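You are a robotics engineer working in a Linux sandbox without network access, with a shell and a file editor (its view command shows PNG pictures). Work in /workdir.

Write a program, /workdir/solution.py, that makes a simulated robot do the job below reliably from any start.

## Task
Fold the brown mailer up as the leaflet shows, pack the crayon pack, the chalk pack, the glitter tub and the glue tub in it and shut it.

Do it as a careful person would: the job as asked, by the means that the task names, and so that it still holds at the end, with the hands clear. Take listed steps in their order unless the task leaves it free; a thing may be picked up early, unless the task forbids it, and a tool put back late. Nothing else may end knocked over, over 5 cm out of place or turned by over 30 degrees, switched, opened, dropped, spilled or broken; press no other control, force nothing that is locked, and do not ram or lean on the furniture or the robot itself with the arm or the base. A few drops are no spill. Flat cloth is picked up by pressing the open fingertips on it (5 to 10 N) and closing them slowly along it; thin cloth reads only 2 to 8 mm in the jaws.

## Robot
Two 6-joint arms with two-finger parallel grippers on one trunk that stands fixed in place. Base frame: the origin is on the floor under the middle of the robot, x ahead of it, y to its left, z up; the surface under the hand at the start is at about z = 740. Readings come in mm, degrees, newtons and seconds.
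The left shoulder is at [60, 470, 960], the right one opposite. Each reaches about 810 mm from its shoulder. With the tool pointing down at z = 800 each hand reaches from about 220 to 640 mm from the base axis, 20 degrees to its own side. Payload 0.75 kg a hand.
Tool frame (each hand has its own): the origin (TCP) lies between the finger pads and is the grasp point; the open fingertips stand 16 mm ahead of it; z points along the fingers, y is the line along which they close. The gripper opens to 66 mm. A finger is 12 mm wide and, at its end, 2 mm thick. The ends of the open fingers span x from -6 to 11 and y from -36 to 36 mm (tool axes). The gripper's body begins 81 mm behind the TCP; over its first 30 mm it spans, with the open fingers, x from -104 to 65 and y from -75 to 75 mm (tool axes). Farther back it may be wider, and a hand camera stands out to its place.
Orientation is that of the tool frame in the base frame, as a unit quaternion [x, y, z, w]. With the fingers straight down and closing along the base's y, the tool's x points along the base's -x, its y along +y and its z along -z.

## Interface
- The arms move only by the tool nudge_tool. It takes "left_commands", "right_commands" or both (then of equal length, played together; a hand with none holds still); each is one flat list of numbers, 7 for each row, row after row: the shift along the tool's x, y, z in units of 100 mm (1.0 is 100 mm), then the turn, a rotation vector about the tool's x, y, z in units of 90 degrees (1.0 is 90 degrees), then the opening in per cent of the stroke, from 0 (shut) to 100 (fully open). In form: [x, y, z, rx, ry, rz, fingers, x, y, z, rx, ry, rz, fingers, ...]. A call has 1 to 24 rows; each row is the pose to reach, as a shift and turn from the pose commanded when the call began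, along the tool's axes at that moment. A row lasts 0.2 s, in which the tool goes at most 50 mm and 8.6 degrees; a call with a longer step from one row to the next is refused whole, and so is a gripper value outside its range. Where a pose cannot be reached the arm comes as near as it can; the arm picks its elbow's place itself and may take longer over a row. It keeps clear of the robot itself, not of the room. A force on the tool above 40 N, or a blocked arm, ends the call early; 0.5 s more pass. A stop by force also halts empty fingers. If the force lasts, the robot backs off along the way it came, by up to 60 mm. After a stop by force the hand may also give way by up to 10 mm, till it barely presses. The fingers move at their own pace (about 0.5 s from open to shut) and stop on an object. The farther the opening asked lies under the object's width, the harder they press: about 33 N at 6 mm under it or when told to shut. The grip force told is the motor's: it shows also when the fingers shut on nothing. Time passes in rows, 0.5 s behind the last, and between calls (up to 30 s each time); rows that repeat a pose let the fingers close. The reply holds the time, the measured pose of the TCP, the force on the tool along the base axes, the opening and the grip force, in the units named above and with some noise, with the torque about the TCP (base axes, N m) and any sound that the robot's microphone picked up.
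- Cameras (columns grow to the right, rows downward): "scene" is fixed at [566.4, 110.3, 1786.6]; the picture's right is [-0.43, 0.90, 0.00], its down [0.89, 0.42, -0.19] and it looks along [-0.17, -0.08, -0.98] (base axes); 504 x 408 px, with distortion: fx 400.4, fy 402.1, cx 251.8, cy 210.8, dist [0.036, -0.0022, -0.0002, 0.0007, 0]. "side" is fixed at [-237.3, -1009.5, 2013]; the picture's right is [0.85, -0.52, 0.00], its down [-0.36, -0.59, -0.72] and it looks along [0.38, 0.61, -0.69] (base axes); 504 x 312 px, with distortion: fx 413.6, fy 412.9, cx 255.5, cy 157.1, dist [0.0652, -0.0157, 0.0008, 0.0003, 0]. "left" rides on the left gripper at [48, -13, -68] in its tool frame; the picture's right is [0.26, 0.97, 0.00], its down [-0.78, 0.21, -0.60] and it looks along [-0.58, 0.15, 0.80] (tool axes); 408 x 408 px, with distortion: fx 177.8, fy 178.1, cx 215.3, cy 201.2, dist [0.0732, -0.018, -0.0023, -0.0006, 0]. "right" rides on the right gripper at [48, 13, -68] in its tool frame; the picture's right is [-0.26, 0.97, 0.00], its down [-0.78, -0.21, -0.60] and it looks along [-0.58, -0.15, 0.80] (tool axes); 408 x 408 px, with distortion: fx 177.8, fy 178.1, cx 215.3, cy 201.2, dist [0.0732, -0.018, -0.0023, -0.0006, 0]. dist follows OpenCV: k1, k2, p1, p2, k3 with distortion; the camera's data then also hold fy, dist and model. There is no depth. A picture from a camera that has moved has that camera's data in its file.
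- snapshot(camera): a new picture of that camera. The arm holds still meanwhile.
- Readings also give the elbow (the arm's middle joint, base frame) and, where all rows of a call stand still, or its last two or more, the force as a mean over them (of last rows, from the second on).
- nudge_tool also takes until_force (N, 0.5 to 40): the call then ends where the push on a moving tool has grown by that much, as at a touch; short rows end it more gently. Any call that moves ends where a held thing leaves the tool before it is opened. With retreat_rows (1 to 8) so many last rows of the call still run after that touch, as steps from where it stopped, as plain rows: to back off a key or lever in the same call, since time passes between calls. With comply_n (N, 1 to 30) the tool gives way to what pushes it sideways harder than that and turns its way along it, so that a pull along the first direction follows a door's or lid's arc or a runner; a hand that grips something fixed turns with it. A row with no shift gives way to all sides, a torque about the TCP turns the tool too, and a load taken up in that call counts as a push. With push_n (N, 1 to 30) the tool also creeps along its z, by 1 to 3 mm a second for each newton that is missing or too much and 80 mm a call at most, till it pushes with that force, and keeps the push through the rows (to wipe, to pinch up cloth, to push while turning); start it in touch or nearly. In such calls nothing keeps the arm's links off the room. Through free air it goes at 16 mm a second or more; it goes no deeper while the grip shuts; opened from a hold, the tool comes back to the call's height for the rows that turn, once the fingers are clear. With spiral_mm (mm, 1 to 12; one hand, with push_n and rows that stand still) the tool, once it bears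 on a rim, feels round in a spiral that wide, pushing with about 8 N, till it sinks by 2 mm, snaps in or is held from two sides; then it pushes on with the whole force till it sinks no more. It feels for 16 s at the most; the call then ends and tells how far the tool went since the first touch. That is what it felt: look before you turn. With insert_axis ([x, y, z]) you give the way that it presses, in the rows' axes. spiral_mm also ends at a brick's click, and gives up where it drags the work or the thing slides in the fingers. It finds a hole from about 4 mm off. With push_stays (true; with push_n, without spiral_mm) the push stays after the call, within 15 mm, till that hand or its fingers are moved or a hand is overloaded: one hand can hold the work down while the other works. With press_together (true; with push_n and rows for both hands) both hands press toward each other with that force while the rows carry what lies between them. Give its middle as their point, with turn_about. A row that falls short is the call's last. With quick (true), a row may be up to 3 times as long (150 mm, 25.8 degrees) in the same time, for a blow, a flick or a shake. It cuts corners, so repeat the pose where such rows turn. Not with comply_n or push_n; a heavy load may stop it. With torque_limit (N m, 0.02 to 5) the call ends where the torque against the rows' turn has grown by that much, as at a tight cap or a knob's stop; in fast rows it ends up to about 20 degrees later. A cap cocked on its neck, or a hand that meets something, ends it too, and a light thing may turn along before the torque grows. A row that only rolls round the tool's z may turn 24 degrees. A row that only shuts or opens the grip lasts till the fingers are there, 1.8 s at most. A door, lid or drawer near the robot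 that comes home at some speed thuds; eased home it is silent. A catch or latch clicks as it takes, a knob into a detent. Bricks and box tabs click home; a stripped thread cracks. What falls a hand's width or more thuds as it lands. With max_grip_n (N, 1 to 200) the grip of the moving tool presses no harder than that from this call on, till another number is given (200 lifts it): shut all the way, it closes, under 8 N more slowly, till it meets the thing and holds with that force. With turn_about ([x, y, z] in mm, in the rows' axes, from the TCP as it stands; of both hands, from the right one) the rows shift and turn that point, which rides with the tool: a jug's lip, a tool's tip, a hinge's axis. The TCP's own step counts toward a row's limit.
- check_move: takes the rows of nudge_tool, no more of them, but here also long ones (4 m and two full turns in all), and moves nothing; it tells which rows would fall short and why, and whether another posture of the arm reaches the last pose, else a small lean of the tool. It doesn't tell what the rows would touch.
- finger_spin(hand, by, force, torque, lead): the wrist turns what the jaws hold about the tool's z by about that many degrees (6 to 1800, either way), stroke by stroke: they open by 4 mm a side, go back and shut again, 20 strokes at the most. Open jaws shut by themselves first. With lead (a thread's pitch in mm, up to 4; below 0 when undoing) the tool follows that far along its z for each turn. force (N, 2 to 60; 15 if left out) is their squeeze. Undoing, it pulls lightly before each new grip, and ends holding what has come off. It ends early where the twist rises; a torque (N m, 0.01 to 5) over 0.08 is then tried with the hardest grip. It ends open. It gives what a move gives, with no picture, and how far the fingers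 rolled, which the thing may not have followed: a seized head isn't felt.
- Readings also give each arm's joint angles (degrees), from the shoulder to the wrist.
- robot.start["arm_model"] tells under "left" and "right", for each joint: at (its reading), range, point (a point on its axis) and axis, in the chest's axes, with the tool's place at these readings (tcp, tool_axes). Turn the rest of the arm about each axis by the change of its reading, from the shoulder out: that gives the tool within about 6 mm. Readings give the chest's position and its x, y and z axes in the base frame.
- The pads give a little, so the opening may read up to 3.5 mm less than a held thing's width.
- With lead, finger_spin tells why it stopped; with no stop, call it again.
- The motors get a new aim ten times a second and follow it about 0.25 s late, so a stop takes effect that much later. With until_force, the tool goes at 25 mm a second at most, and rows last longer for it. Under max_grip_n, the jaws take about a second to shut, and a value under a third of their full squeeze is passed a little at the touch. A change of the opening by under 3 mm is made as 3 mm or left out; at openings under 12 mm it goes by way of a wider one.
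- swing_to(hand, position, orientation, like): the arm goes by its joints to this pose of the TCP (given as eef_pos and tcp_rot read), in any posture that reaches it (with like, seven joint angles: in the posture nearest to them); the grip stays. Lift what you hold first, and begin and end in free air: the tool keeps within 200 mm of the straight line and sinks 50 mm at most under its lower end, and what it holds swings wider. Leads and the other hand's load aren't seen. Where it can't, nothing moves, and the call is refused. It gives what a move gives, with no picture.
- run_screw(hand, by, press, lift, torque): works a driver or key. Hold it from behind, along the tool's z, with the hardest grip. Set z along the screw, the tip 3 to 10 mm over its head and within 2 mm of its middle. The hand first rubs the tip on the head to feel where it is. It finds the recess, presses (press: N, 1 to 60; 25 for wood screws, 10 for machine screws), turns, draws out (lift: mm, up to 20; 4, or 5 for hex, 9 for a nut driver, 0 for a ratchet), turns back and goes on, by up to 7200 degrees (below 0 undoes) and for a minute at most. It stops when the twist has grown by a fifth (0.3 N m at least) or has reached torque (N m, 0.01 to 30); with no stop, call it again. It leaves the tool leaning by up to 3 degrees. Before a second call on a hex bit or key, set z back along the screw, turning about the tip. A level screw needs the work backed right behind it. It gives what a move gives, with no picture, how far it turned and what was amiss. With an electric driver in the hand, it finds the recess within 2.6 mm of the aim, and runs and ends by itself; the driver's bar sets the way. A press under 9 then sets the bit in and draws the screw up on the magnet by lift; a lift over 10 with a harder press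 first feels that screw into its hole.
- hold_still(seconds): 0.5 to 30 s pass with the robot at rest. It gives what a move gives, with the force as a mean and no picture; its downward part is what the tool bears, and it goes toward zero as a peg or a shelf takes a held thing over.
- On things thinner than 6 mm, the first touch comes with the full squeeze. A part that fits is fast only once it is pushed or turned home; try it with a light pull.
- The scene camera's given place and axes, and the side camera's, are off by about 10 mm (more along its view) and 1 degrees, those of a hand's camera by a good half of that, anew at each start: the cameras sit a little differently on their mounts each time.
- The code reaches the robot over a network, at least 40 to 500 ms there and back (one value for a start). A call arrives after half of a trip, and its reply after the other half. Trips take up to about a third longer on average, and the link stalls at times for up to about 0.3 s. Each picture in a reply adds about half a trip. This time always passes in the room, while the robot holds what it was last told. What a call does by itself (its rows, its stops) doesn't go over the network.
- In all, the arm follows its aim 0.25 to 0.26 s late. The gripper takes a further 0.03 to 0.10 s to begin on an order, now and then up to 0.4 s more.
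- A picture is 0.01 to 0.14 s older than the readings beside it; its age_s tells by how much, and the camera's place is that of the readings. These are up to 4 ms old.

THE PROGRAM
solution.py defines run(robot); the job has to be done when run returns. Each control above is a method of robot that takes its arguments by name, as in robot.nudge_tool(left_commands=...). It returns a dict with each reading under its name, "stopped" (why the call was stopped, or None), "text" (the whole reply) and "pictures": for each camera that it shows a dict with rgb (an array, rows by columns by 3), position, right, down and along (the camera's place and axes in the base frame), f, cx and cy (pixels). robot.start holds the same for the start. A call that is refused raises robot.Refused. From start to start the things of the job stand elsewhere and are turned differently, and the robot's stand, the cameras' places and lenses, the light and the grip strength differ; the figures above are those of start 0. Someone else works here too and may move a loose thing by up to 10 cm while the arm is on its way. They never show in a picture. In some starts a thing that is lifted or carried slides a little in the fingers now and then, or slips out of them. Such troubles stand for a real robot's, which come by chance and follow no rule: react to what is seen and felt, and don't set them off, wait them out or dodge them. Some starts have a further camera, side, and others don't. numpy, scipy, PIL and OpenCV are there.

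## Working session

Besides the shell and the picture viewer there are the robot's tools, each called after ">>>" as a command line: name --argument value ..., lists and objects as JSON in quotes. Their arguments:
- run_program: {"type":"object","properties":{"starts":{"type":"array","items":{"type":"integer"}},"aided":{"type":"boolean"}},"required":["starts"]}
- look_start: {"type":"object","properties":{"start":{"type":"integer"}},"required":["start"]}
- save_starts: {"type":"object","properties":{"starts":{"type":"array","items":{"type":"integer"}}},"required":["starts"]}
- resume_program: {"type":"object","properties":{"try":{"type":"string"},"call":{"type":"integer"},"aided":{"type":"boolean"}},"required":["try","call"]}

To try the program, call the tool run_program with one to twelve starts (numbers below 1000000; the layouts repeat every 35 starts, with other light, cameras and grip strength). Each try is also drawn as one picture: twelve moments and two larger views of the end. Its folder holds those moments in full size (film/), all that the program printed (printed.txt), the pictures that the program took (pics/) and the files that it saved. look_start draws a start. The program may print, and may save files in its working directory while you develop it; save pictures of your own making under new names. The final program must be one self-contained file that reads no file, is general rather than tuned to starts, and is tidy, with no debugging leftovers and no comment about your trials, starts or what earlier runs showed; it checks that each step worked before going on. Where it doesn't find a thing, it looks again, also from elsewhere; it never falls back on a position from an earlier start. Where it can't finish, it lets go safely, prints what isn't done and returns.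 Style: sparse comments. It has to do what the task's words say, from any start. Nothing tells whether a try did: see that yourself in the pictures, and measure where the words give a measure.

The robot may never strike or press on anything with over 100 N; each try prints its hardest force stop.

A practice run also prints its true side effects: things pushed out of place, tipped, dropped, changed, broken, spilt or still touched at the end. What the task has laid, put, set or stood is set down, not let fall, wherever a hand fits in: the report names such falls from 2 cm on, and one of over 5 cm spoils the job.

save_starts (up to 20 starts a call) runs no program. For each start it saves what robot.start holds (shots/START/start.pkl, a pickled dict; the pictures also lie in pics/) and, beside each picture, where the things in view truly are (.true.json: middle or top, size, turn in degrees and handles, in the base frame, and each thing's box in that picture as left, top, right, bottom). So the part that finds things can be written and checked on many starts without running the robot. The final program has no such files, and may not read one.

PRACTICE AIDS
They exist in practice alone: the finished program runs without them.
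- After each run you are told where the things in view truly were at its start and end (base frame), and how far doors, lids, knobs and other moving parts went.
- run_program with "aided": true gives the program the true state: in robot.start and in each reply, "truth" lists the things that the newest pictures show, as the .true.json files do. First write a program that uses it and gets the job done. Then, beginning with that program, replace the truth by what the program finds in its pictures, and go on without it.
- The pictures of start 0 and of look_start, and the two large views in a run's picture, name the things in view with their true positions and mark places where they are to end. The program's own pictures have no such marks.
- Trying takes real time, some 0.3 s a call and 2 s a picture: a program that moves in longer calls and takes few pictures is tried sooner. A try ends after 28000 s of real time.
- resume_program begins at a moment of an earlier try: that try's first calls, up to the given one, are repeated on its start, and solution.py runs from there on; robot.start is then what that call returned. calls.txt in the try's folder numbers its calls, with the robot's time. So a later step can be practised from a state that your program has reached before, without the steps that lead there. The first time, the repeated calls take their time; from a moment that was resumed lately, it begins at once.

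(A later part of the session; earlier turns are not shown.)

```bash
cd /workdir; cat src/prim.py
```

```text
class Section:
    """The upright plane across a crease. Angles rise from the table outside the crease and go on over it."""

    def __init__(self, box, u, v, out, flip=None, lean=0):
        self.origin, self.out, self.lean = box(u, v, HALF_THICK), box.axes @ [*out, 0], lean
        self.flip = flip or (1 if np.cross(self.out, UP) @ (self.origin - [60, 470, 0]) < 0 else -1)

    def way(self, angle):
        return self.out * cos(angle) + UP * sin(angle)

    def at(self, *links):
        return self.origin + sum(length * self.way(angle) for length, angle in zip(links[::2], links[1::2]))

    def push(self, down, inward=0):
        return -down * UP - inward * self.out

    def hand(self, point, angle, width=0, finger=0, load=NO_LOAD):
        """The hand pointing back along an angle, with its inner (+1) or outer (-1) fingertip at a point."""
        axes = tool_axes(-self.way(angle), self.way(angle + 90) * self.flip) @ spin([0, self.lean, 0])
        point = point + 4 * sin(abs(self.lean)) * self.way(angle)
        return (*put(fingertip(finger * self.flip, width), point, axes), width, load)


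def slot_pose(m, s, lean, w):
    along = -UP * cos(lean) - m.u * sin(lean)
    axes = tool_axes(along, m.v)
    if axes[2, 0] > 0: axes = tool_axes(along, -m.v)
    return put(np.array([8.0, 0, 16.5]), m(95 * s, 0, w), axes)


def carry(job, A, x, y, yaw):
    b = job.box
    places = lambda b: [Mailer(b.x + (x - b.x) * t, b.y + (y - b.y) * t, b.yaw + (yaw - b.yaw) * t, b.angles) for t in np.linspace(0, 1, 7)]
    room, s, lean = max((A.room([slot_pose(m, s, lean, 2) for m in places(b)]), s, lean) for s in (1, -1) for lean in (20, -20))
    job.travel({A: slot_pose(b, s, lean, 70)}, TABLE + 130, OPEN)
    print('carry', room, s, lean, job.refit(job.look(A))[::2]); b = job.box
    job.move({A: [slot_pose(b, s, lean, 8)]}, step=14, hold=2, free=True); job.settle(A)
    job.move({A: [(*slot_pose(b, s, lean, 0.5), OPEN, -4 * UP)]}, step=3, hold=1)
    job.grip(A, 20, rows=2, max_grip_n=12); w0 = A.width
    job.move({A: [(*slot_pose(m, s, lean, 0), None, -6 * UP) for m in places(b)]}, step=20, turn=6, hold=2); w = A.width
    job.grip(A, 46, rows=2, max_grip_n=200); job.move({A: [(A.aim[0] + UP * 70, A.aim[1], None, NO_LOAD)]})
    sync(job, 'left', 'scene', tag='carried w %.1f %.1f' % (w0, w))
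    if abs(wrap(job.box.yaw - yaw)) > 6: carry(job, A, x, y, yaw)


def prise(job, A, where, length, grip, tilt, gap=2.5, flip=None, look=True):
    s = Section(job.box, *where, flip)
    inside = 66 - gap - length
    hand = lambda d, w, t, width, load=NO_LOAD: s.hand(s.at(-d, 0, w, 90), 88.1 + t, width, 1, load)
    job.travel({A: hand(inside, 70, 0, 66)[:2]}, TABLE + 110, OPEN)
    if look: print(job.refit(job.look(A))[::2])
    s = Section(job.box, *where, flip)
    force = 16 + grip
    job.move({A: [hand(inside, 7, 0, 66)]}, step=14, hold=2, free=True); job.settle(A)
    job.move({A: [hand(inside, 1.5, 0, 66), hand(inside, 1.5, 0, 66, s.push(14, 2))]}, step=3, hold=2)
    down = 14 + force - A.force[2]; print('bears %.1f' % A.force[2])
    load = s.push(down, 0.2 * force)
    job.move({A: [hand(inside, 1.5, 0, 66, s.push(down, 0.09 * force))]}, hold=0)
    target = 66 - gap - 10 - tilt / 8
    job.grip(A, target, rows=6, max_grip_n=grip)
    w = A.width
    inside = -(A.tip(s.flip) - s.origin) @ s.out
    show(job, A, 'closed %.1f' % inside, s.flip)
    job.move({A: [(*hand(inside, 1.5, t, w)[:2], target, load) for t in np.linspace(0, tilt, 8)]}, step=20, turn=8, hold=0); show(job, A, 'tilt', s.flip)
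    truth(job, A.name)
    wide = min(OPEN, A.width + 7)
    p, axes = hand(inside, 1.5, tilt - 8, wide)[:2]
    job.move({A: [(p, axes, wide, s.push(down / 2)), (p, axes, wide, NO_LOAD), (p - 25 * axes[:, 2], axes), hand(inside + 10, 70, 15, wide)]}, step=14, turn=7, hold=1, max_grip_n=200)


def clasp(job, A, s, grip=20, down=12):
    """Close the upright hand on a flap that stands a little off the table, which stands it up between the fingers."""
    hand = lambda w, width, load=NO_LOAD: s.hand(s.at(-2, 0, w, 90), 88 if width > 20 else 90, width, 1, load)
    job.travel({A: hand(45, 66)[:2]}, 0, OPEN)
    job.move({A: [hand(7, 66)]}, step=14, hold=2, free=True); job.settle(A)
    job.move({A: [hand(1.5, 66), hand(1.5, 66, s.push(down))]}, step=3, hold=0)
    job.move({A: [hand(1.5, w, s.push(down)) for w in (62, 58, 54, 48, 42, 36, 30, 24, 18, 13)]}, hold=0, max_grip_n=grip); show(job, A, 'closing', s.flip); truth(job, A.name)
    job.move({A: [(*hand(1.5, 3)[:2], 0, s.push(down))]}, hold=3, max_grip_n=200); show(job, A, 'clasped', s.flip); truth(job, A.name)


def scoop(job, A, s, angle, length):
    depth = length * sin(angle) - 3.5
    low = lambda d, w: s.hand(s.at(length * cos(angle) - d, 0, w, 90), 44, 30, -1)
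    job.go(A, low(-14, 12), 30); job.settle(A)
    job.move({A: [low(-6, 0.5), low(depth, 0.5)]}, step=6, hold=1)
    r = length - 1.4 * depth - 2
    job.move({A: [(*s.hand(s.at(r, angle + 8), 44, 12)[:2], 12), s.hand(s.at(r, 40), 44, 0)]}, step=3, hold=3, max_grip_n=200)
    return r


def swing(s, r, a0, a1, stiffness):
    way = []
    for a in np.linspace(a0, a1, int(abs(a1 - a0) / 7) + 2):
        down = stiffness * np.interp(a, (40, 65, 90, 180), (0.2, 0.35, 1, 1))
        way.append(s.hand(s.at(r, a), a + 3, 0, 0, s.push(down, 0.28 * down)))
    return way


def kept_clear(m):
    """The mailer, moved out from the robot's stand if it would touch it."""
    axes, origins = m.frames()
    near = min((o + corner @ a[:, :2].T)[:, 0].min() for a, o, (corner, *_) in zip(axes, origins, SIDES))
    return m.moved(max(0, 126 - near))


def haul(job, A, x, y, yaw, lift=2):
    b = job.box
    p, axes = b.local(A.aim[0]), b.axes.T @ A.aim[1]
    n = int(abs(yaw - b.yaw) / 8) + 3
    places = [kept_clear(b.moved((x - b.x) * t, (y - b.y) * t, (yaw - b.yaw) * t)) for t in np.arange(1, n + 1) / n]
    way = [(m(*p) + lift * UP, m.axes @ axes, None, NO_LOAD) for m in places]
    job.move({A: [(A.aim[0] + lift * UP, A.aim[1], None, NO_LOAD)] + way + [(places[-1](*p), way[-1][1])]}, step=25, turn=7, hold=2)
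    job.box = places[-1]


def fork(job, A, s, angle, r, top=62, width=36):
    job.go(A, s.hand(s.at(top + 22, angle), angle + 3, width), width)
    job.move({A: [s.hand(s.at(r, angle), angle + 3, width)]}, step=22, hold=2, free=True)
    job.grip(A, 0, rows=3, max_grip_n=200)


def unfork(job, A, back=75, width=30):
    p, axes = A.aim
    job.move({A: [(p, axes, width, NO_LOAD)] * 3 + [(p - back * axes[:, 2], axes)]}, step=25, hold=0)


def pin_pose(m, side, u, v, w, lean=42):
    axes = tool_axes(-UP * cos(lean) - side * m.u * sin(lean), m.v)
    if axes[2, 0] > 0:
        axes = axes @ spin([0, 0, 180])
    return put(np.array([9.3, 0, 16]), m(side * u, v, w), axes)


def pin(job, A, side, u, v, w=3, force=14, width=60, lean=42):
    at = lambda above: pin_pose(job.box, side, u, v, w + above, lean)
    job.go(A, at(30), width)
    job.move({A: [at(6)]}, step=14, hold=2, free=True); job.settle(A, 1.5)
    job.move({A: [at(-1), (*at(-1), None, -force * UP)]}, step=3, hold=1)


def unpin(job, A):
    p, axes = A.aim
    job.move({A: [(p, axes, None, NO_LOAD), (p + 15 * UP, axes), (p + 15 * UP - 130 * axes[:, 2], axes)]}, step=30, hold=0)


def ear_way(m, side, end, flip, swivel, most, r=38, h=25):
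    """The shut fingers' way in behind an ear and round its crease; end is -1 at the front wall and 1 at the back."""
    s, sense = Section(m, side * 103.3, 0, (side * cos(swivel), sin(swivel)), flip), np.sign(most)
    wall, now = m.angles["front" if end < 0 else "back"], m.angles["front ear" if end < 0 else "back ear", side]
    wall = max(wall, 80) if most < 0 else wall
    up, inward = end * m.v * cos(wall) + UP * sin(wall), UP * cos(wall) - end * m.v * sin(wall)
    way = lambda a: side * m.u * cos(a) + inward * sin(a)
    spot = lambda a, off=6.5: m(100 * side, 61.5 * end, HALF_THICK) + r * way(a) + h * up - sense * off * way(a + 90)
    hand = lambda point, a, push=0: s.hand(point, np.interp(abs(a), (0, 60), (38, 42)), 0, 0, sense * push * way(a + 90))
    behind = spot(0, 26 + 55 * sin(max(0, -now)))
    return ([hand(behind + 50 * s.way(38), 0), hand(behind, 0)], [hand(spot(a), a, 1.5) for a in np.linspace(0, most, 12)],
            [hand(spot(a), a) for a in np.linspace(most - 15 * sense, 72 * sense, 4)] + [hand(spot(72 * sense) + 60 * s.way(42), 72)])


def roll_spot(s, outer, inner, r, off=0):
    return s.at(63, outer, 6.8, outer + inner / 10, r, outer + inner, off, outer + inner - 90)


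def raise_way(s, r):
    pose = lambda a, b: s.hand(roll_spot(s, a, b, r), a + b + 3, 0)
    return ([pose(0, b) for b in (95, 105)] + [pose(a, np.interp(a, (0, 25, 50, 85), (112, 102, 86, 57))) for a in np.linspace(0, 85, 11)],
            [pose(a, np.interp(a, (45, 85), (82, 57))) for a in np.linspace(77, 45, 5)])


def lid_way(box, r, flip):
    s = Section(box, 0, 61.5, (0, 1), flip)
    pose = lambda a, h, n=0: s.hand(s.at(183, a, r, h, -1.5 if n else 0, 90), h + 3, 0, 0, s.push(n))
    up = [pose(a, np.interp(a, (0, 60, 98), (80, 84, 96))) for a in range(7, 92, 7)] + [pose(98, 96, 8)]
    over = [pose(a, np.interp(a, (98, 152), (96, 138)), np.interp(a, (98, 120, 150), (8, 5, 3))) for a in range(104, 153, 6)]
    back = [pose(a, np.interp(a, (80, 152), (90, 138))) for a in range(144, 79, -8)]
    return up, over + (over[-1:] + over[-2:1:-1] + over[3:]) * 4, back


def places_between(b, x, y, yaw):
    n = int(abs(yaw - b.yaw) / 8) + 3
    return [kept_clear(b.moved((x - b.x) * t, (y - b.y) * t, (yaw - b.yaw) * t)) for t in np.arange(n + 1) / n]


def tow(job, A, x, y, yaw, r=36):
    """Move the mailer by its front wall."""
    b, wall = job.box, job.box.angles["front"]
    section = lambda m, flip, lean: Section(m, 0, -61.5, (0, -1), flip, lean)
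    held = lambda s: s.hand(s.at(r, 88), 89)
    def merit(flip, lean):
        s = section(b, flip, lean)
        return min(20, A.room([s.hand(s.at(84, wall), 85)] + [held(section(m, flip, lean)) for m in places_between(b, x, y, yaw)])) - abs(lean) / 10
    room, flip, lean = max((merit(flip, lean), flip, lean) for flip in (1, -1) for lean in (0, 15, -15, 30, -30))
    print('tow', room, flip, lean)
    s = section(b, flip, lean)
    job.go(A, s.hand(s.at(88, wall), 85, 50), 50)
    job.move({A: [s.hand(s.at(r + 2, wall), 85, 50)]}, step=22, hold=1, free=True)
    job.move({A: [(*held(s)[:2], 0)]}, step=4, hold=3, max_grip_n=200)
    haul(job, A, x, y, yaw)
    unfork(job, A, 60, 44)


def press_way(s, r, start, end, tilts):
    """The shut fingers' way that folds a raised panel flat from outside, and lets it come back."""
    hand = lambda a, off=4: s.hand(s.at(r, a, off, a - 90), np.interp(a, *tilts), 0)
    p, axes = hand(start, 24)[:2]
    back = [hand(a) for a in np.arange(end - 10, 74, -12)] + [hand(72, 12)]
    return ([(p - 40 * axes[:, 2], axes), hand(start, 24)] + [hand(a) for a in np.linspace(start, end, 14)],
            back + [(back[-1][0] - 50 * back[-1][1][:, 2], back[-1][1])])


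def press(job, A, where, r, start, end, tilts, flips=(1, -1), leans=(0, 20, -20, 35, -35)):
    ways = {(flip, lean): press_way(Section(job.box, *where, flip, lean), r, start, end, tilts) for flip in flips for lean in leans}
    room, key = max((min(15, A.room(sum(way, []))) - abs(key[1]) / 10, key) for key, way in ways.items())
    print('press', room, key)
    down, back = ways[key]
    return down, back


def roll_way(s, side, clamp):
    """The fingers across the side wall's corner: one holds the outer wall up, the other turns the inner wall down."""
    low = lambda outer, r=46: s.at(r, outer, 2, outer - 90)
    def push(outer, tilt, width, force, swung=0):
        p, axes, *rest = s.hand(low(outer), tilt, width, -1, s.push(force / 6, force))
        turn = rot(UP, -25 * side * swung) @ rot(s.way(tilt), 70 * side * swung)
        return (low(outer) + turn @ (p - low(outer)), turn @ axes, *rest)
    def astride(inner):
        deeper = np.interp(inner, (115, 142), (0, 1))
        tip = s.at(63, 90, 6.8, np.interp(inner, (50, 120), (130, 178)), 22 + 33 * deeper, 90 + inner, 1.5, inner)
        across = tip - low(89)
        tilt = np.degrees(np.arctan2(-across @ s.out, across[2])) * (1 - deeper) + 97 * deeper
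        width = min(OPEN, (low(90) - tip) @ s.out / sin(tilt))
        load = s.push(np.interp(inner, (115, 145, 160, 168), (1, 5, 4, 0)), np.interp(inner, (110, 140), (clamp, 1)))
        return s.hand(tip + 16 * deeper * side * np.cross(UP, s.out), tilt, width, 1, load)
    rise = [s.hand(s.at(out, 0, w, 90), 42, 0, -1) for out, w in ((110, 40), (78, 9), (50, 9))]
    rise += [push(a, np.interp(a, (40, 78), (42, 24)), 0, max(0, a - 40) / 24) for a in (30, 42, 54, 66, 78)]
    rise += [push(78, 24, w, 1.6) for w in (20, 40, 64)]
    turns = np.linspace(0, 1, 9)
    stand = [push(84, 24 + 18 * t, 64, 1.8, t) for t in turns] + [push(86, 42, w, 1.8, 1) for w in (52, 42, 34, 27, 27, 27)]
    stand += [push(89, 42, w, clamp, 1) for w in (26, 26, 26, 45, 64)] + [push(89, 30 + 12 * t, 64, clamp, t) for t in turns[::-1]]
    down = [astride(b) for b in (*range(60, 111, 10), *range(115, 151, 5), 156, 162, 162, 168, 168, 168, 173, 173, 173, 177.5)]
    return rise, stand if clamp > 3 else [push(88, 30, 64, clamp)], down


def seat(job, A, side):
    b = job.box
    at = lambda axes, w, force=0: (*put(fingertip(), b(97 * side, -30, w), axes), 0, -force * UP)
    axes = max((tool_axes(-UP + lean * b.v, b.v * s) for s in (1, -1) for lean in (0, 0.15)), key=lambda a: merit(A, b, [at(a, 66)]))
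    job.go(A, at(axes, 90), 0); job.move({A: [at(axes, 72)]}, step=8, hold=2, free=True); job.settle(A)
    job.move({A: [at(axes, 66), at(axes, 66, 18)]}, step=3, hold=3); show(job, A, 'seat')
    job.move({A: [at(axes, 66), at(axes, 100)]}, hold=0)
    job.box = b.bent({("outer", side): 90, ("top", side): 90, ("inner", side): 90, ("front ear", side): 90, ("back ear", side): 90, "front": 89, "back": 89})


def hold_side(job, A, side, force=8):
    ways = []
    for flip, lean, tilt in product((1, -1), (0, 15, -15, 25, -25), (90, 84)):
        s = Section(job.box, 100 * side, -12, (side, 0), flip, lean)
        way = [s.hand(s.at(95, 90), tilt, 40), s.hand(s.at(40, 90), tilt, 40), s.hand(s.at(40, 90), tilt, 0, 0, s.push(force))]
        ways.append((merit(A, job.box, way) - abs(lean) / 10 + tilt / 3, len(ways), way))
    score, k, way = max(ways); print('hold', score - 30, k)
    job.go(A, way[0], 40)
    job.move({A: [way[1]]}, step=20, hold=2, free=True); job.settle(A, 1.5)
    job.grip(A, 0, max_grip_n=200); job.move({A: [way[2]]}, hold=0)


def raise_side(job, A, side, v=0):
    s3, s1 = (Section(job.box, side * u, v, (side, 0), -1) for u in (173.1, 103.3))
    r = scoop(job, A, s3, job.box.angles["inner", side], 59.2)
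    into, turn, up, ease = strip_way(s1, r)
    job.move({A: into}, step=8, hold=2, free=True); job.settle(A); job.grip(A, 0)
    job.move({A: turn + up + ease}, step=14, hold=0); unfork(job, A, 75, 30)
    job.box = job.box.bent({("outer", side): 46, ("top", side): 41, ("inner", side): 13})


def roll_side(job, A, side, clamp):
    s = Section(job.box, 103.3 * side, -43 if clamp > 3 else -30, (side, 0), -1)
    rise, stand, down = roll_way(s, side, clamp)
    print('roll room', A.room(rise), A.room(stand), A.room(down))
    job.go(A, rise[0], 0)
    for part in (rise[1:] + stand, down[:7], down[7:]):
        job.move({A: part}, step=6, hold=2, max_grip_n=200); show(job, A, '%.0f' % A.squeeze, s.flip); truth(job, 'left', 'right')
    unfork(job, A, 90, 30)
    job.box = job.box.bent({("outer", side): 90, ("top", side): 80, ("inner", side): 100})


def merit(arm, box, poses):
    """How well these poses keep off the joints' limits, and the hand's body off the mailer."""
    room = arm.room(poses)
    return room if room < 0 else min(15, room, box.distance(np.vstack([p + BODY @ axes.T for p, axes, *_ in poses])) - 6)


def fold_ear(job, A, side, end, most=140, repeats=0):
    ways = {(flip, swivel): ear_way(job.box, side, end, flip, swivel, most) for flip in (1, -1) for swivel in (0, 10, -10, 20, -20, 30, -30)}
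    shape = job.box.bent({"back": 84}) if most < 0 else job.box
    score, key = max((merit(A, shape, sum(way, [])) - abs(key[1]) / 10, key) for key, way in ways.items())
    print('ear', side, end, round(score), key)
    into, fold, out = ways[key]
    job.go(A, into[0], 0)
    again = fold[-1:] * 2 + fold[-2:-6:-1] + fold[-4:]
    job.move({A: into[1:] + fold + again * repeats + fold[-1:] * 3 + out}, step=16, hold=0)
    job.box = job.box.bent({("front ear" if end < 0 else "back ear", side): 68 * np.sign(most)})


def stand_front(job, A, r=40):
    s = Section(job.box, 30, -61.5, (0, -1))
    wall = job.box.angles["front"]
    job.go(A, s.hand(s.at(88, wall), 85, 50), 50)
    job.move({A: [s.hand(s.at(r + 2, wall), 85, 50)]}, step=22, hold=1, free=True)
    job.move({A: [s.hand(s.at(r, 93), 92, 0)]}, step=4, hold=3, max_grip_n=200)
    unfork(job, A, 60, 44)


def hold_back(job, A, side, r=45):
    s = Section(job.box, 116 * side, 61.5, (0, 1), side, -58)
    wall = job.box.angles["back"]
    p, axes = s.hand(s.at(r, wall), 88)[:2]
    job.go(A, (p - 62 * axes[:, 2], axes), 60)
    job.move({A: [(p, axes)]}, step=22, hold=2, free=True)
    job.move({A: [s.hand(s.at(r, a), 90, w) for a, w in zip(np.linspace(wall, 90, 6), (44, 34, 26, 18, 12, 0))]}, hold=3, max_grip_n=200)
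    job.box = job.box.bent({"back": 90})


def prop_pose(m, side, wall, w, u=137, roll=16, lean=43):
    """The open hand across the flat back ear: one fingertip over the flap, the other finger's edge behind the ear."""
    axes = rot(UP * cos(lean) + side * m.u * sin(lean), roll * side) @ pin_pose(m, side, 0, 0, 0, lean)[1]
    rear = np.sign(axes[:, 1] @ m.v)
    p = put(np.array([9.3, -rear * OPEN / 2, 16]), m(side * u, 0, w), axes)[0]
    depth = np.arange(75)
    u, v, h = m.local(p + np.column_stack([-0.7 - 0.365 * depth, rear * (OPEN / 2 + 0.1 * depth), 16 - depth]) @ axes.T).T
    return p - m.v * (v - 63 - h / np.tan(np.radians(wall)))[(h < 60) & (abs(u) < 155)].min(), axes


def prop(job, A, side, wall=91, force=14):
    """Pin the flap down with one finger while the other stands the back wall up by its flat ear."""
    at = lambda wall, w: prop_pose(job.box, side, wall, w)
    p, axes = at(job.box.angles["back"] - 9, 9)
    job.go(A, (p - 80 * axes[:, 2], axes), OPEN)
    job.move({A: [(p, axes)]}, step=20, hold=1, free=True)
    job.move({A: [at(wall, 8)]}, step=8, hold=2, free=True); job.settle(A, 1.5)
    job.move({A: [at(wall, 2), (*at(wall, 2), None, -force * UP)]}, step=3, hold=1)
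    job.box = job.box.bent({"back": 88})


def hold_front(job, A, r=36):
    s = Section(job.box, 20, -61.5, (0, -1))
    wall = job.box.angles["front"]
    job.go(A, s.hand(s.at(88, wall), 85, 50), 50)
    job.move({A: [s.hand(s.at(r + 2, wall), 85, 50)]}, step=22, hold=1, free=True)
    job.move({A: [s.hand(s.at(r, 92), 92, 0)]}, step=4, hold=3, max_grip_n=200)
    job.move({A: [s.hand(s.at(r, 92), 92, 0, 0, s.push(8))]}, hold=0)


def strip_way(s, r):
    """From a hold on the inner wall: on to the narrow strip beyond it, round the strip's crease and up with the outer wall."""
    held = lambda a, b: s.hand(s.at(69.8, a, r, a + b), a + b + 3, 0)
    deep = lambda d, width: s.hand(s.at(66.4, 22, d, 44), 47, width)
    turn = lambda a, b: s.hand(s.at(63, a, 3.4, a + b), a + b + 8, 0)
    return ([held(a, 44 - a) for a in (0, 8, 15, 22)] + [deep(r + 3, 13)] * 2 + [deep(0, 13)],
            [turn(a, b) for a, b in zip(np.linspace(22, 14, 10), np.linspace(20, 88, 10))],
            [turn(a, np.interp(a, (14, 85), (88, 45))) for a in np.linspace(14, 85, 11)],
            [turn(a, 42) for a in np.linspace(77, 45, 5)])


def crease(m, name):
    """A flap's crease: a point on it, the flat flap's way out, the way it folds, and the way along it."""
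    parent, (u, v), (du, dv), _ = PANELS[name]
    axes = m.frames()[0][NAMES.index(parent)]
    return m.point(parent, u, v), axes @ [du, dv, 0], axes[:, 2], axes @ [abs(dv), abs(du), 0]


def squeeze_way(m, name, along, tilt, flip, swivel, r, lead=0):
    """One open finger pushes a flap round its crease; then the jaws squeeze it against the panel it hangs on."""
    origin, out, inward, axis = crease(m, name)
    origin, start, wide = origin + along * axis, m.angles[name], min(OPEN, r + 23)
    way = lambda a: out * cos(a) + inward * sin(a)
    spot = lambda a, off=2: origin + r * way(a) - off * way(a + 90)
    axes = tool_axes(-way(swivel) * cos(tilt) - axis * sin(tilt), way(swivel + 90) * flip)
    hand = lambda point, width: (*put(fingertip(flip, width), point, axes), width)
    snug = lambda a: (spot(a) - origin) @ inward + 1.5
    ahead = lambda a: inward * lead * np.interp(a, (start + 8, start + 22, 110, 120), (0, 1, 1, 0.5))
    behind = hand(spot(start, 30), wide)
    fold = [hand(spot(a, np.interp(a - start, (0, 30), (12, 2))) + ahead(a), wide) for a in np.linspace(start, 120, 9)]
    close = [hand(spot(a), snug(a) + np.interp(a, (120, 150), (20, 0))) for a in np.linspace(130, 168, 5)]
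    leave = [hand(spot(a), min(wide, snug(a) + 2 + (168 - a) / 3)) for a in np.linspace(153, 75, 5)]
    back = lambda pose, d: (pose[0] - d * axes[:, 2], *pose[1:])
    return [back(behind, 45), behind], fold, close + [(*close[-1][:2], 0)], leave + [back(leave[-1], 60)]


def squeeze(job, A, name, along, tilts, r=27, repeats=0, lead=0):
    options = product(tilts, (1, -1), (0, 10, -10))
    ways = {key: squeeze_way(job.box, name, along, *key, r, lead) for key in options}
    shape = job.box.bent({name: 90})
    score, key = max((merit(A, shape, sum(way, [])) - abs(key[2]) / 5, key) for key, way in ways.items())
    print('squeeze', name, round(score), key)
    into, fold, close, leave = ways[key]
    job.go(A, into[0], into[0][2])
    job.move({A: into[1:] + fold}, step=12, hold=0, max_grip_n=10); truth(job, A.name)
    for again in range(repeats + 1):
        job.move({A: leave[:4] * bool(again) + close}, step=16, hold=5); show(job, A); truth(job, A.name)
    job.move({A: leave}, step=16, hold=0, max_grip_n=200)
    job.box = job.box.bent({name: 95})


def saddle_pose(m, side, w, slope=21, swivel=45):
    """The open fingers lying across a front corner: one on the front wall's edge, one on the side wall."""
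    ahead, across = -side * m.u * cos(swivel) + m.v * sin(swivel), side * m.u * sin(swivel) + m.v * cos(swivel)
    axes = tool_axes(ahead * cos(slope) - UP * sin(slope), across)
    axes = axes if axes[2, 0] < 0 else axes @ spin([0, 0, 180])
    middle = m(side * (101 - 34 * sin(swivel)), -61.5 + 34 * cos(swivel), w)
    return put(np.array([12.3, 0, 1]), middle, axes)


def saddle(job, A, side, force=16):
    options = product((21, 27), (45, 35, 55))
    key = max(options, key=lambda key: min(14, A.room([saddle_pose(job.box, side, w, *key) for w in (64, 95)])))
    at = lambda w: saddle_pose(job.box, side, w, *key)
    job.go(A, at(95), OPEN)
    job.move({A: [at(70)]}, step=14, hold=2, free=True); job.settle(A, 1.5)
    job.move({A: [at(64), (*at(64), None, -force * UP)]}, step=3, hold=1); show(job, A, 'saddle %s' % (key,))


def lean_lid(job, A, most=-72, r=70):
    def way(flip, lean):
        s = Section(job.box, -35, 61.5, (0, 1), flip, lean)
        hand = lambda a, off=4: s.hand(s.at(63, 90, r, 90 + a, off, 180 + a), np.interp(a, (most, 10), (100, 150)))
        now = job.box.angles["lid"]
        return [hand(now, 25)] + [hand(a) for a in np.linspace(now, most, 9)] + [hand(most)] * 2 + [hand(a) for a in np.linspace(most, -20, 5)]
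    score, *key = max((min(15, A.room(way(flip, lean))) - abs(lean) / 10, flip, lean) for flip in (1, -1) for lean in (0, 20, -20))
    print('lean', score, key)
    job.go(A, way(*key)[0], 0)
    job.move({A: way(*key)[1:]}, step=20, hold=0)
    job.box = job.box.bent({"lid": -35})


def nip(job, A, side):
    """Pinch the double wall at its foot, which brings the tabs over their slots."""
    s = Section(job.box, 99.3 * side, -16, (side, 0), -1)
    job.go(A, s.hand(s.at(85, 90), 92, 40), 40)
    job.move({A: [s.hand(s.at(16, 90), 92, 40)]}, step=20, hold=2, free=True); job.settle(A, 1.5)
    job.grip(A, 0, max_grip_n=200); show(job, A, 'nipped'); truth(job, 'right')
    job.move({A: [s.hand(s.at(14, 90), 92, 0, 0, s.push(14))]}, hold=2); show(job, A, 'down'); truth(job, 'right')
    unfork(job, A, 80, 36)


def swivel_way(m, name, along, tilt, flip, r, most):
    """The fingers take a flap by its faces, turn it round its crease and bring it back to where it will rest."""
    origin, out, inward, axis = crease(m, name)
    way = lambda a: out * cos(a) + inward * sin(a)
    def hand(a, width=0, back=0):
        axes = tool_axes(-way(a) * cos(tilt) - axis * sin(tilt), way(a + 90) * flip)
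        return (*put(fingertip(), origin + along * axis + r * way(a) - back * axes[:, 2], axes), width)
    now, rest = m.angles[name], 0.6 * (most - 15) + 6
    return ([hand(now, 56, 60), hand(now, 56)], [hand(a) for a in np.linspace(now, most, 12)],
            [hand(a) for a in np.linspace(most, rest, 6)] + [hand(rest, 30)] * 3 + [hand(rest, 30, 60)])


def swivel(job, A, name, along, tilts, r, most):
    ways = {key: swivel_way(job.box, name, along, *key, r, most) for key in product(tilts, (1, -1))}
    score, key = max((merit(A, job.box.bent({name: 90}), sum(way, [])), key) for key, way in ways.items())
    print('swivel', name, round(score), key)
    into, fold, leave = ways[key]
    job.go(A, into[0], 56)
    job.move({A: into[1:]}, step=20, hold=1, free=True); job.grip(A, 0, rows=2, max_grip_n=200)
    job.move({A: fold}, hold=2); truth(job, A.name)
    job.move({A: leave}, step=25, hold=0)
    job.box = job.box.bent({name: 0.6 * (most - 15)})


def ledge(job, A, force=14):
    """Hold the mailer down by the top edge of its front wall."""
    m = job.box
    def at(w, slope, swivel):
        axes = tool_axes((m.v * sin(swivel) - m.u * cos(swivel)) * cos(slope) - UP * sin(slope), m.u * sin(swivel) + m.v * cos(swivel))
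        return put(np.array([12.3, 0, 1]), m(42, -61.5, w), axes if axes[2, 0] < 0 else axes @ spin([0, 0, 180]))
    key = max(product((21, 27), (45, 55, 65)), key=lambda key: min(14, A.room([at(w, *key) for w in (64, 95)])))
    job.go(A, at(95, *key), 0)
    job.move({A: [at(70, *key)]}, step=14, hold=2, free=True); job.settle(A, 1.5)
    job.move({A: [at(64, *key), (*at(64, *key), None, -force * UP)]}, step=3, hold=1); show(job, A, 'ledge %s' % (key,))


def shut_way(m, angles, flip, r=92):
    def hand(a, off=6):
        tip = m.bent({"lid": a}).point("lid", -66, 124.6 + r, -off)
        axes = tool_axes(m.u * cos(32) - UP * sin(32), m.v * flip)
        return put(fingertip(), tip, axes)
    return [hand(angles[0], 45)] + [hand(a, np.interp(a, (-20, 60, 90), (22, 9, 5))) for a in angles]
```

```bash
cd /workdir; cat src/see.py src/task.py
```

```text
# ---------------------------------------------------------------- the mailer's shape

def mirrored(half):
    return half + [(-u, v) for u, v in half[::-1]]


def cut_panels():
    """name: (parent, a point on the crease, the flat panel's way out from it, convex outline)"""
    tuck = [(86.3, 244.3), (86.3, 279), (81, 292.5), (67, 298.7)]
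    panels = {
        "floor": (None, (0, 61.5), (0, -1), mirrored([(103.3, -62.5), (103.3, 62.5)])),
        "front": ("floor", (0, -61.5), (0, -1), mirrored([(100, -124), (100, -61.5)])),
        "back": ("floor", (0, 61.5), (0, 1), mirrored([(100, 61.5), (100, 124.6)])),
        "lid": ("back", (0, 124.6), (0, 1), mirrored([(92, 124.6), (92, 244.3)])),
        "tuck": ("lid", (0, 244.3), (0, 1), mirrored(tuck)),
    }
    ear = [(100, 65), (155.5, 65), (155.5, 106), (131, 119.7), (100, 122)]
    wing = [(92, 126.5), (103, 130), (115, 136.5), (133, 158), (144.3, 178), (144.3, 217.3), (92, 235.3)]
    for s in (1, -1):
        for name, parent, u, outline in (
                ("outer", "floor", 103.3, [(103.3, -62.7), (166.3, -62.7), (166.3, 62.7), (103.3, 62.7)]),
                ("top", ("outer", s), 166.3, [(166.3, -58.5), (173.1, -58.4), (173.1, 58.4), (166.3, 58.5)]),
                ("inner", ("top", s), 173.1, [(173.1, -58.4), (232.3, -55.8), (232.3, 55.8), (173.1, 58.4)]),
                ("front ear", "front", 100, [(a, -b) for a, b in ear[::-1]]),
                ("back ear", "back", 100, ear),
                ("wing", "lid", 92, wing)):
            panels[name, s] = parent, (s * u, 0), (s, 0), [(s * a, b) for a, b in outline[::s]]
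    return panels


PANELS = cut_panels()
NAMES = list(PANELS)
HALF_THICK = 1.5


def panel_sides(outline):
    a = np.array(outline, float)
    along = np.roll(a, -1, 0) - a
    length = np.linalg.norm(along, axis=1)
    along /= length[:, None]
    return a, along, np.column_stack([along[:, 1], -along[:, 0]]), length


SIDES = [panel_sides(PANELS[name][3]) for name in NAMES]


def edge_samples(spacing=6):
    """Rows of panel, u, v, outward u, outward v, and whether the edge is a slot's."""
    rows = []
    for index, (name, sides) in enumerate(zip(NAMES, SIDES)):
        for corner, along, out, length in zip(*sides):
            n = int((length - 3) / spacing)
            for t in (np.arange(n) + 0.5) / max(n, 1) * (length - 3) + 1.5:
                u, v = corner + along * t
                notch = name == "front" and abs(u) < 13 and v < -120
                tab = abs(u) > 232 and 20 < abs(v) < 46
                if not notch and not tab:
                    rows.append((index, u, v, *out, 0))
    rows += [(0, s * u, t * v, s * d, 0, 1) for s in (1, -1) for t in (1, -1)
             for u, d in ((92.7, 1), (97.3, -1)) for v in (24, 30, 36, 42)]
    return np.array(rows)


SAMPLES = edge_samples()


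class Mailer:
    def __init__(self, x, y, yaw, angles=None, z=TABLE):
        self.x, self.y, self.yaw, self.z = x, y, yaw, z
        self.angles = dict(angles or dict.fromkeys(NAMES, 0.0))
        self.axes = rot(UP, yaw)
        self.u, self.v = self.axes[:, 0], self.axes[:, 1]

    def __call__(self, u, v, w=0.0):
        return np.array([self.x, self.y, self.z]) + self.axes @ [u, v, w]

    def local(self, point):
        return (np.asarray(point) - self(0, 0)) @ self.axes

    def moved(self, dx=0, dy=0, turn=0, dz=0):
        return Mailer(self.x + dx, self.y + dy, self.yaw + turn, self.angles, self.z + dz)

    def bent(self, angles):
        return Mailer(self.x, self.y, self.yaw, {**self.angles, **angles}, self.z)

    def frames(self):
        """For each panel, the turn and shift from the flat blank's (u, v, 0) to the room."""
        out = {None: (self.axes, self(0, 0, HALF_THICK))}
        for name, (parent, (u, v), (du, dv), _) in PANELS.items():
            axes, origin = out[parent]
            fold, pivot = spin(np.array([dv, -du, 0]) * self.angles[name]), np.array([u, v, 0.0])
            out[name] = axes @ fold, origin + axes @ (pivot - fold @ pivot)
        return np.array([out[n][0] for n in NAMES]), np.array([out[n][1] for n in NAMES])

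    def point(self, name, u, v, w=0.0):
        axes, origins = self.frames()
        return origins[NAMES.index(name)] + axes[NAMES.index(name)] @ [u, v, w]

    def distance(self, points):
        """How near the points come to the card."""
        nearest = np.inf
        for axes, origin, (corner, _, normal, _) in zip(*self.frames(), SIDES):
            local = (points - origin) @ axes
            beside = np.maximum((local[:, :2] @ normal.T - (corner * normal).sum(1)).max(1), 0)
            nearest = min(nearest, np.hypot(beside, local[:, 2]).min())
        return nearest - HALF_THICK

    def hits(self, eye, points):
        """How far along each ray (1 at its point) each panel is met; inf where it is missed."""
        out = []
        for axes, origin, (corner, _, normal, _) in zip(*self.frames(), SIDES):
            start, ray = (eye - origin) @ axes, (points - eye) @ axes
            t = -start[2] / np.where(np.abs(ray[:, 2]) < 1e-6, 1e-6, ray[:, 2])
            spot = start[:2] + t[:, None] * ray[:, :2]
            inside = (spot @ normal.T - (corner * normal).sum(1) < 0.5).all(1)
            out.append(np.where(inside & (t > 0), t, np.inf))
        return np.array(out).T


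# ---------------------------------------------------------------- pictures

def sample(image, pixels):
    return map_coordinates(image, [pixels[..., 1], pixels[..., 0]], order=1, mode="nearest")


def dot(a, b):
    return (a * b).sum(-1)


class View:
    def __init__(self, picture, arm=None):
        self.picture, self.arm, self.rgb = picture, arm, picture["rgb"]
        self.given = np.array(picture["position"]), np.column_stack([picture[k] for k in ("right", "down", "along")])
        if arm:
            self.q, self.tool = arm.q.copy(), arm.reading
        smooth = cv2.GaussianBlur(self.rgb.astype(np.float32), (0, 0), 0.7)
        self.warmth = np.log((smooth[..., 0] + 8) / (smooth[..., 2] + 8))
        self.light = smooth.mean(2)
        self.pose = self.given

    def placed(self, mount, cal=None):
        """The camera's true pose, for an error of its mount and a calibration of its arm."""
        p, axes = self.given
        if not self.arm:
            return p + mount[:3], spin(mount[3:]) @ axes
        tool = self.tool[1]
        return self.arm.correct(self.q, p + tool @ mount[:3], spin(tool @ mount[3:]) @ axes, cal)

    def project(self, points, pose=None):
        p, axes = pose or self.pose
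        local = (points - p) @ axes
        depth = np.maximum(local[..., 2], 1e-3)
        x, y = np.clip(local[..., 0] / depth, -2, 2), np.clip(local[..., 1] / depth, -2, 2)
        c = self.picture
        k1, k2, p1, p2 = c.get("dist", np.zeros(4))[:4]
        r2 = np.minimum(x * x + y * y, 3.5)
        k = 1 + k1 * r2 + k2 * r2 * r2
        return np.stack([c["f"] * (x * k + 2 * p1 * x * y + p2 * (r2 + 2 * x * x)) + c["cx"],
                         c.get("fy", c["f"]) * (y * k + 2 * p2 * x * y + p1 * (r2 + 2 * y * y)) + c["cy"]], -1)

    def holds(self, pixels, border=3):
        return ((pixels > border) & (pixels < np.array(self.rgb.shape[1::-1]) - 1 - border)).all(-1)

    def from_above(self, image, corner, size, scale, height):
        """An image resampled on a level plane; rows run along x and columns along y."""
        x, y = np.meshgrid(*(c + scale * np.arange(n) for c, n in zip(corner, size)), indexing="ij")
        pixels = self.project(np.stack([x, y, np.full_like(x, height)], -1)).astype(np.float32)
        return cv2.remap(image, pixels[..., 0], pixels[..., 1], cv2.INTER_LINEAR)

    def card_or_table(self):
        """+1 for card, -1 for the bare table and 0 for anything dark."""
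        bright = self.light > 0.38 * np.percentile(self.light, 90)
        counts, edges = np.histogram(self.warmth[bright], 24, (-0.35, 0.25))
        table = edges[np.convolve(counts, [1, 2, 1], "same").argmax()]
        return (np.clip((self.warmth - table - 0.27) / 0.12, -1, 1) * bright).astype(np.float32)


def peaks(strength, offsets, floor):
    """For each row, the place of the highest peak to a fraction of a step, and whether it counts."""
    rows, best = np.arange(len(strength)), strength.argmax(1)
    top = strength[rows, best]
    near = (best[:, None] + np.arange(-3, 4)).clip(0, len(offsets) - 1)
    weight = np.maximum(strength[rows[:, None], near] - 0.5 * top[:, None], 0) + 1e-9
    return dot(weight, offsets[near]) / weight.sum(1), (top > floor) & (best > 0) & (best < len(offsets) - 1)


def image_normals(view, pose, points, tangents):
    pixels = view.project(points, pose)
    along = view.project(points + 0.2 * tangents, pose) - pixels
    return pixels, along[:, ::-1] * [-1, 1] / (np.linalg.norm(along, axis=1, keepdims=True) + 1e-9)


class Outline:
    """The card's edges against the table or the room, as found near where a view should show them."""

    def __init__(self, view, mailer, reach):
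        eye = view.pose[0]
        index = SAMPLES[:, 0].astype(int)
        axes, origins = (a[index] for a in mailer.frames())
        local = np.column_stack([SAMPLES[:, 1:3], np.zeros(len(index))])
        middle = origins + np.einsum("nij,nj->ni", axes, local)
        out, face = np.einsum("nij,nj->ni", axes[:, :, :2], SAMPLES[:, 3:5]), axes[:, :, 2]
        tangent, distance = np.cross(face, out), np.linalg.norm(middle - eye, axis=1)
        across = np.cross(tangent, middle - eye)
        across *= (np.sign(dot(across, out)) / np.linalg.norm(across, axis=1))[:, None]
        local[:, 2] = np.where(dot(across, face) > 0, 1, -1) * np.where(dot(face, eye - middle) * dot(across, face) > 0, 1.5, 0.8)
        points = middle + face * local[:, 2:]
        pixels, normals = image_normals(view, view.pose, points, tangent)
        normals *= np.sign(dot(normals, view.project(points + across) - pixels))[:, None]
        beside = mailer.hits(eye, points + across * (0.8 + 2.5 * distance / view.picture["f"])[:, None])
        slot = SAMPLES[:, 5] > 0
        beside[slot, 0] = np.inf
        self.expected = (np.isinf(beside).all(1) & view.holds(pixels) & (dot(across, out) > 0.12)
                         & ~(slot & (distance > 2 * view.picture["f"])))
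        offsets = np.arange(-reach - 3, reach + 3.1, 0.5)
        line = pixels[self.expected, None] + normals[self.expected, None] * offsets[:, None]
        warmth, light = sample(view.warmth, line), sample(view.light, line)
        clear = (light[:, 12:] > np.maximum(0.7 * light[:, :-12], 40)) & (warmth[:, :-12] - warmth[:, 12:] > 0.16)
        strength = (warmth[:, 4:-8] - warmth[:, 8:-4]) * cv2.dilate(clear.astype(np.uint8), np.ones((1, 5)))
        found, good = peaks(strength * (1 - 0.3 * (offsets[6:-6] / reach) ** 2), offsets[6:-6], 0.08)
        keep = np.flatnonzero(self.expected)[good]
        self.view, self.index, self.local, self.normals = view, index[keep], local[keep], normals[keep]
        self.pixels = pixels[keep] + self.normals * found[good, None]

    def misfit(self, frames, pose):
        points = frames[1][self.index] + np.einsum("nij,nj->ni", frames[0][self.index], self.local)
        return dot(self.view.project(points, pose) - self.pixels, self.normals)


def adjust(misfit, x, spread, scale, rounds=3, noise=0.7):
    """Robust least squares with a prior about zero. Returns the parameters and their deviations."""
    for _ in range(rounds):
        error = misfit(x)
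        slope = np.column_stack([(misfit(x + 0.02 * e) - error) / 0.02 for e in np.eye(len(x))])
        weight = 1 / (1 + (error / scale) ** 2) / noise ** 2
        normal = slope.T @ (slope * weight[:, None]) + np.diag(spread ** -2.0)
        x = x - np.linalg.solve(normal, slope.T @ (weight * error) + x / spread ** 2)
    return x, np.sqrt(np.diag(np.linalg.inv(normal)))


def match_blank(view, yaws, middle, reach, scale=4.0):
    """The flat blank's best place in a view, and the share of its pattern that agrees."""
    half = 100
    steps = half + int(reach / scale)
    corner = np.array(middle[:2]) - steps * scale
    seen = view.from_above(view.card_or_table(), corner, (2 * steps + 1,) * 2, scale, TABLE + 3)
    best = -1, None
    for yaw in yaws:
        shape = np.zeros((2 * half + 1,) * 2, np.uint8)
        for corners, *_ in SIDES:
            spots = corners @ rot(UP, yaw)[:2, :2].T / scale + half
            cv2.fillConvexPoly(shape, np.round(spots[:, ::-1] * 16).astype(np.int32), 1, shift=4)
        ring = np.ones((11, 11))
        pattern = cv2.erode(shape, ring) * -0.6 + 2.0 * shape - cv2.dilate(shape, ring)
        score = cv2.matchTemplate(seen, pattern.astype(np.float32), cv2.TM_CCORR) / np.abs(pattern).sum()
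        i, j = np.unravel_index(score.argmax(), score.shape)
        if score[i, j] > best[0]:
            best = score[i, j], Mailer(*(corner + scale * (np.array([i, j]) + half)), yaw)
    return best[::-1]


def finger_edges(width):
    """Points and directions along the fingers' outlines, in the tool frame."""
    points, tangents = [], []
    for a, b, n in (((16.5, 17.9, -20), (9.7, 3.2, 13.8), 14), ((7.5, 0.05, 16.3), (1, 0.05, 15.8), 5),
                    ((-1.66, 0.34, 12.95), (-23, 6.3, -45), 16)):
        points.append(np.linspace(a, b, n) + [0, width / 2, 0])
        tangents.append(np.tile(unit(np.subtract(b, a)), (n, 1)))
    points, tangents = np.vstack(points), np.vstack(tangents)
    return np.vstack([points, points * [1, -1, 1]]), np.vstack([tangents, tangents * [-1, 1, -1]])


def find_mount(views, width):
    """How a hand camera sits on its gripper, from the open fingers in its pictures."""
    view, light = views[0], np.mean([v.light for v in views], 0)
    (p, axes), (eye, look) = view.tool, view.given
    pose = lambda m: (axes.T @ (eye - p) + m[:3], spin(m[3:]) @ axes.T @ look)
    points, tangents = finger_edges(width)
    normals = image_normals(view, pose(np.zeros(6)), points, tangents)[1]
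    shifts = np.stack(np.meshgrid(*[np.arange(-20, 20.1, 2)] * 3), -1).reshape(-1, 1, 3)
    pixels = view.project(points - shifts, pose(np.zeros(6)))
    contrast = np.clip(sample(light, pixels + 3 * normals) - sample(light, pixels - 3 * normals), -50, 50)
    inside = view.holds(pixels)
    mount = np.r_[shifts[(dot(contrast, inside) / (inside.sum(1) + 15)).argmax(), 0], 0, 0, 0]
    for reach in (10, 6, 3):
        pixels, normals = image_normals(view, pose(mount), points, tangents)
        offsets = np.arange(-reach - 1, reach + 1.1, 0.5)
        profile = sample(light, pixels[:, None] + normals[:, None] * offsets[:, None])
        found, good = peaks(profile[:, 4:] - profile[:, :-4], offsets[2:-2], 12)
        good &= view.holds(pixels)
        misfit = lambda m: (dot(view.project(points, pose(m)) - pixels, normals) - found)[good]
        mount = adjust(misfit, mount, np.array([7, 7, 7, 0.5, 0.5, 0.5]), reach / 4, noise=0.4)[0]
    if (np.abs(misfit(mount)) < 1).sum() < 35:
        raise Failed("a hand camera does not show its fingers")
    return mount


ARM_SPREAD = np.array([1, 1, 1, 2.5, 2.5, 3.5, 4, 4, 2, 0.4, 0.4, 0.1])
SCENE_SPREAD = np.array([10, 10, 15, 1, 1, 1.0])


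def calibrate(arms, scene, views, blank):
    """Fit both arms' errors, the scene camera's and the blank's place to pictures of the flat blank."""
    for arm in arms:
        arm.mount = find_mount([v for v in views if v.arm is arm], arm.width)
    mounts = {arm: arm.mount for arm in arms}
    spread = np.r_[40, 40, 5, SCENE_SPREAD, np.tile(np.r_[ARM_SPREAD, 0.3, 0.3, 0.3, 0.3, 0.3, 0.3], 2)]
    part = {arm: slice(9 + 18 * i, 27 + 18 * i) for i, arm in enumerate(arms)}

    def placed(view, x):
        if not view.arm:
            return view.placed(x[3:9])
        return view.placed(mounts[view.arm] + x[part[view.arm]][12:], x[part[view.arm]][:12])

    def misfit(x):
        frames = blank.moved(*x[:3]).frames()
        return np.concatenate([o.misfit(frames, placed(o.view, x)) for o in outlines])

    x, outlines = np.zeros(len(spread)), []
    for view in [scene] + views:
        view.pose = placed(view, x)
        outlines.append(lock_on(view, blank.moved(*x[:3])))
        x = adjust(misfit, x, spread, 6 if len(outlines) < 7 else 3, rounds=2)[0]
    for reach in (5, 3):
        for view in [scene] + views:
            view.pose = placed(view, x)
        outlines = [Outline(view, blank.moved(*x[:3]), reach) for view in [scene] + views]
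        x = adjust(misfit, x, spread, 0.7)[0]
    frames = blank.moved(*x[:3]).frames()
    for arm in arms:
        agree = [(np.abs(o.misfit(frames, placed(o.view, x))) < 1).sum() for o in outlines if o.view.arm is arm]
        if sum(n > 40 for n in agree) < 3:
            raise Failed(f"the {arm.name} hand's pictures do not agree on the blank")
        arm.cal, arm.mount = x[part[arm]][:12], mounts[arm] + x[part[arm]][12:]
    return x[3:9], blank.moved(*x[:3])


def lock_on(view, blank):
    """The flat blank's edges in a view whose pose is only roughly known."""
    found = match_blank(view, blank.yaw + np.arange(-9, 10, 3), blank(0, 0), 60)[0]
    back = blank.axes @ found.axes.T
    p, axes = blank(0, 0) + back @ (view.pose[0] - found(0, 0)), back @ view.pose[1]
    pose = lambda m: (p + m[:3], spin(m[3:]) @ axes)
    m, frames = np.zeros(6), blank.frames()
    for reach in (10, 7, 5, 3):
        view.pose = pose(m)
        outline = Outline(view, blank, reach)
        m = adjust(lambda m: outline.misfit(frames, pose(m)), m, np.array([10, 10, 10, 2.5, 2.5, 2.5]), reach / 4)[0]
    return outline


# ---------------------------------------------------------------- the job

CLEAR = 1010.0


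class Job(Rig):
    def __init__(self, robot):
        super().__init__(robot)
        self.box = None
        self.scene_mount = np.zeros(6)

    def park(self, *arms, height=CLEAR):
        self.travel({arm: (np.array([250, -600.0 * arm.sign, CLEAR]), DOWN) for arm in arms}, height, OPEN)

    def aside(self, arm):
        self.go(arm, (np.array([370, self.box.y - 300 * arm.sign, TABLE + 200]), rot(UP, 25 * arm.sign) @ DOWN))

    def go(self, arm, pose, opening=None):
        """Travel by the lowest way that keeps clear of the mailer; the hand may back off along itself at each end."""
        opening = arm.opening if opening is None else opening
        start, best = arm.aim, (-np.inf, None)
        behind = lambda pose, d: (pose[0] - d * pose[1][:, 2], pose[1])
        for height, out, into in sorted(product((0, TABLE + 110, TABLE + 190, CLEAR), (0, 70), (0, 70)),
                                        key=lambda c: max(c[0] - TABLE, 0) + c[1] + c[2]):
            between = [behind(start, out)] + arm.route(behind(pose, into), height, start=behind(start, out))
            way = between + [pose][:into]
            gap = self.box.distance(hand_points(between, max(opening, arm.opening))) if arm.room(way[1:]) >= 0 else -np.inf
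            if gap > best[0]:
                best = gap, way
            if gap >= 16:
                break
        if best[0] < 7:
            raise Failed(f"the {arm.name} hand finds no free way")
        if not self.move({arm: [(*w[:2], opening, NO_LOAD) for w in best[1]]}, hold=2, free=True):
            raise Failed("a hand was stopped on its way")

    def look(self, arm=None):
        view = View(self.snapshot(arm.name if arm else "scene"), arm)
        view.pose = view.placed(arm.mount, arm.cal) if arm else view.placed(self.scene_mount)
        return view

    def survey_poses(self, arm, blank):
        """Hand poses of many orientations, each where its camera shows the most of the blank."""
        start = View(self.robot.start["pictures"][arm.name])
        p, axes = Arm(arm.name, self.robot.start).reading
        eye, look = axes.T @ (start.given[0] - p), axes.T @ start.given[1]
        edges = blank(0, 0) + SAMPLES[:, 1:3] @ blank.axes.T[:2]
        for twist, outward, sideways, height in ((0, 5, 0, 170), (-55, 30, 20, 110), (-105, 15, -10, 120),
                                                 (0, 40, -15, 90), (55, 10, -25, 110), (105, 30, 10, 120)):
            best = 0, None
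            for x in range(290, 521, 38):
                for y in np.arange(-300, 201, 50) + blank.y:
                    p = np.array([x, y, TABLE + height])
                    axes = rot(UP, heading(p - arm.shoulder)) @ spin([sideways, -outward, 0]) @ rot(UP, twist) @ DOWN
                    if arm.solve(p, axes, 8) is None or (p - 120 * axes[:, 2])[0] < 250:
                        continue
                    pose = p + axes @ eye, axes @ look
                    seen = start.holds(start.project(edges, pose), 40) & ((edges - pose[0]) @ pose[1][:, 2] > 0)
                    score = seen @ (1 / np.linalg.norm(edges - pose[0], axis=1))
                    if score > best[0]:
                        best = score, (p, axes)
            if best[1]:
                yield best[1]

    def survey(self):
        for arm in self.arms:
            self.anchor(arm)
        self.park(*self.arms)
        scene = self.look()
        blank, score = match_blank(scene, np.arange(-180, 180, 4), (350, 150), 400)
        if score < 0.5:
            raise Failed("the flat mailer is not to be seen")
        views = {arm: [] for arm in self.arms}
        for arm in self.arms:
            for pose in list(self.survey_poses(arm, blank)):
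                self.travel({arm: pose}, TABLE + 120)
                views[arm].append(self.look(arm))
            self.park(arm, height=0)
        self.scene_mount, self.box = calibrate(self.arms, scene, [v for p in zip(*views.values()) for v in p], blank)
        for arm in self.arms:
            arm.aim = arm.pose

    def refit(self, view, hinges=(), reaches=(12, 8, 5, 3), spread=(6, 6, 2), bend=15):
        """Move the mailer's model onto its outline in a view. What the arm is off by there goes into the model."""
        eye, look = view.pose
        centre = view.arm.tip() if view.arm else eye
        start = self.box.moved(dz=TABLE - self.box.z)
        model = lambda x: start.moved(*x[:4]).bent({n: start.angles[n] + d for n, d in zip(hinges, x[7:])})
        pose = lambda x: (centre + spin(x[4:7]) @ (eye - centre), spin(x[4:7]) @ look)
        spread = np.r_[spread, 1.5, 0.5, 0.5, 0.3, [bend] * len(hinges)]
        x = np.zeros(len(spread))
        for reach in reaches:
            view.pose = pose(x)
            outline = Outline(view, model(x), reach)
            misfit = lambda x: outline.misfit(model(x).frames(), pose(x))
            x, deviation = adjust(misfit, x, spread, reach / 4)
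        self.box = model(x)
        return x, deviation, int((np.abs(misfit(x)) < 1).sum()), int(outline.expected.sum())
```

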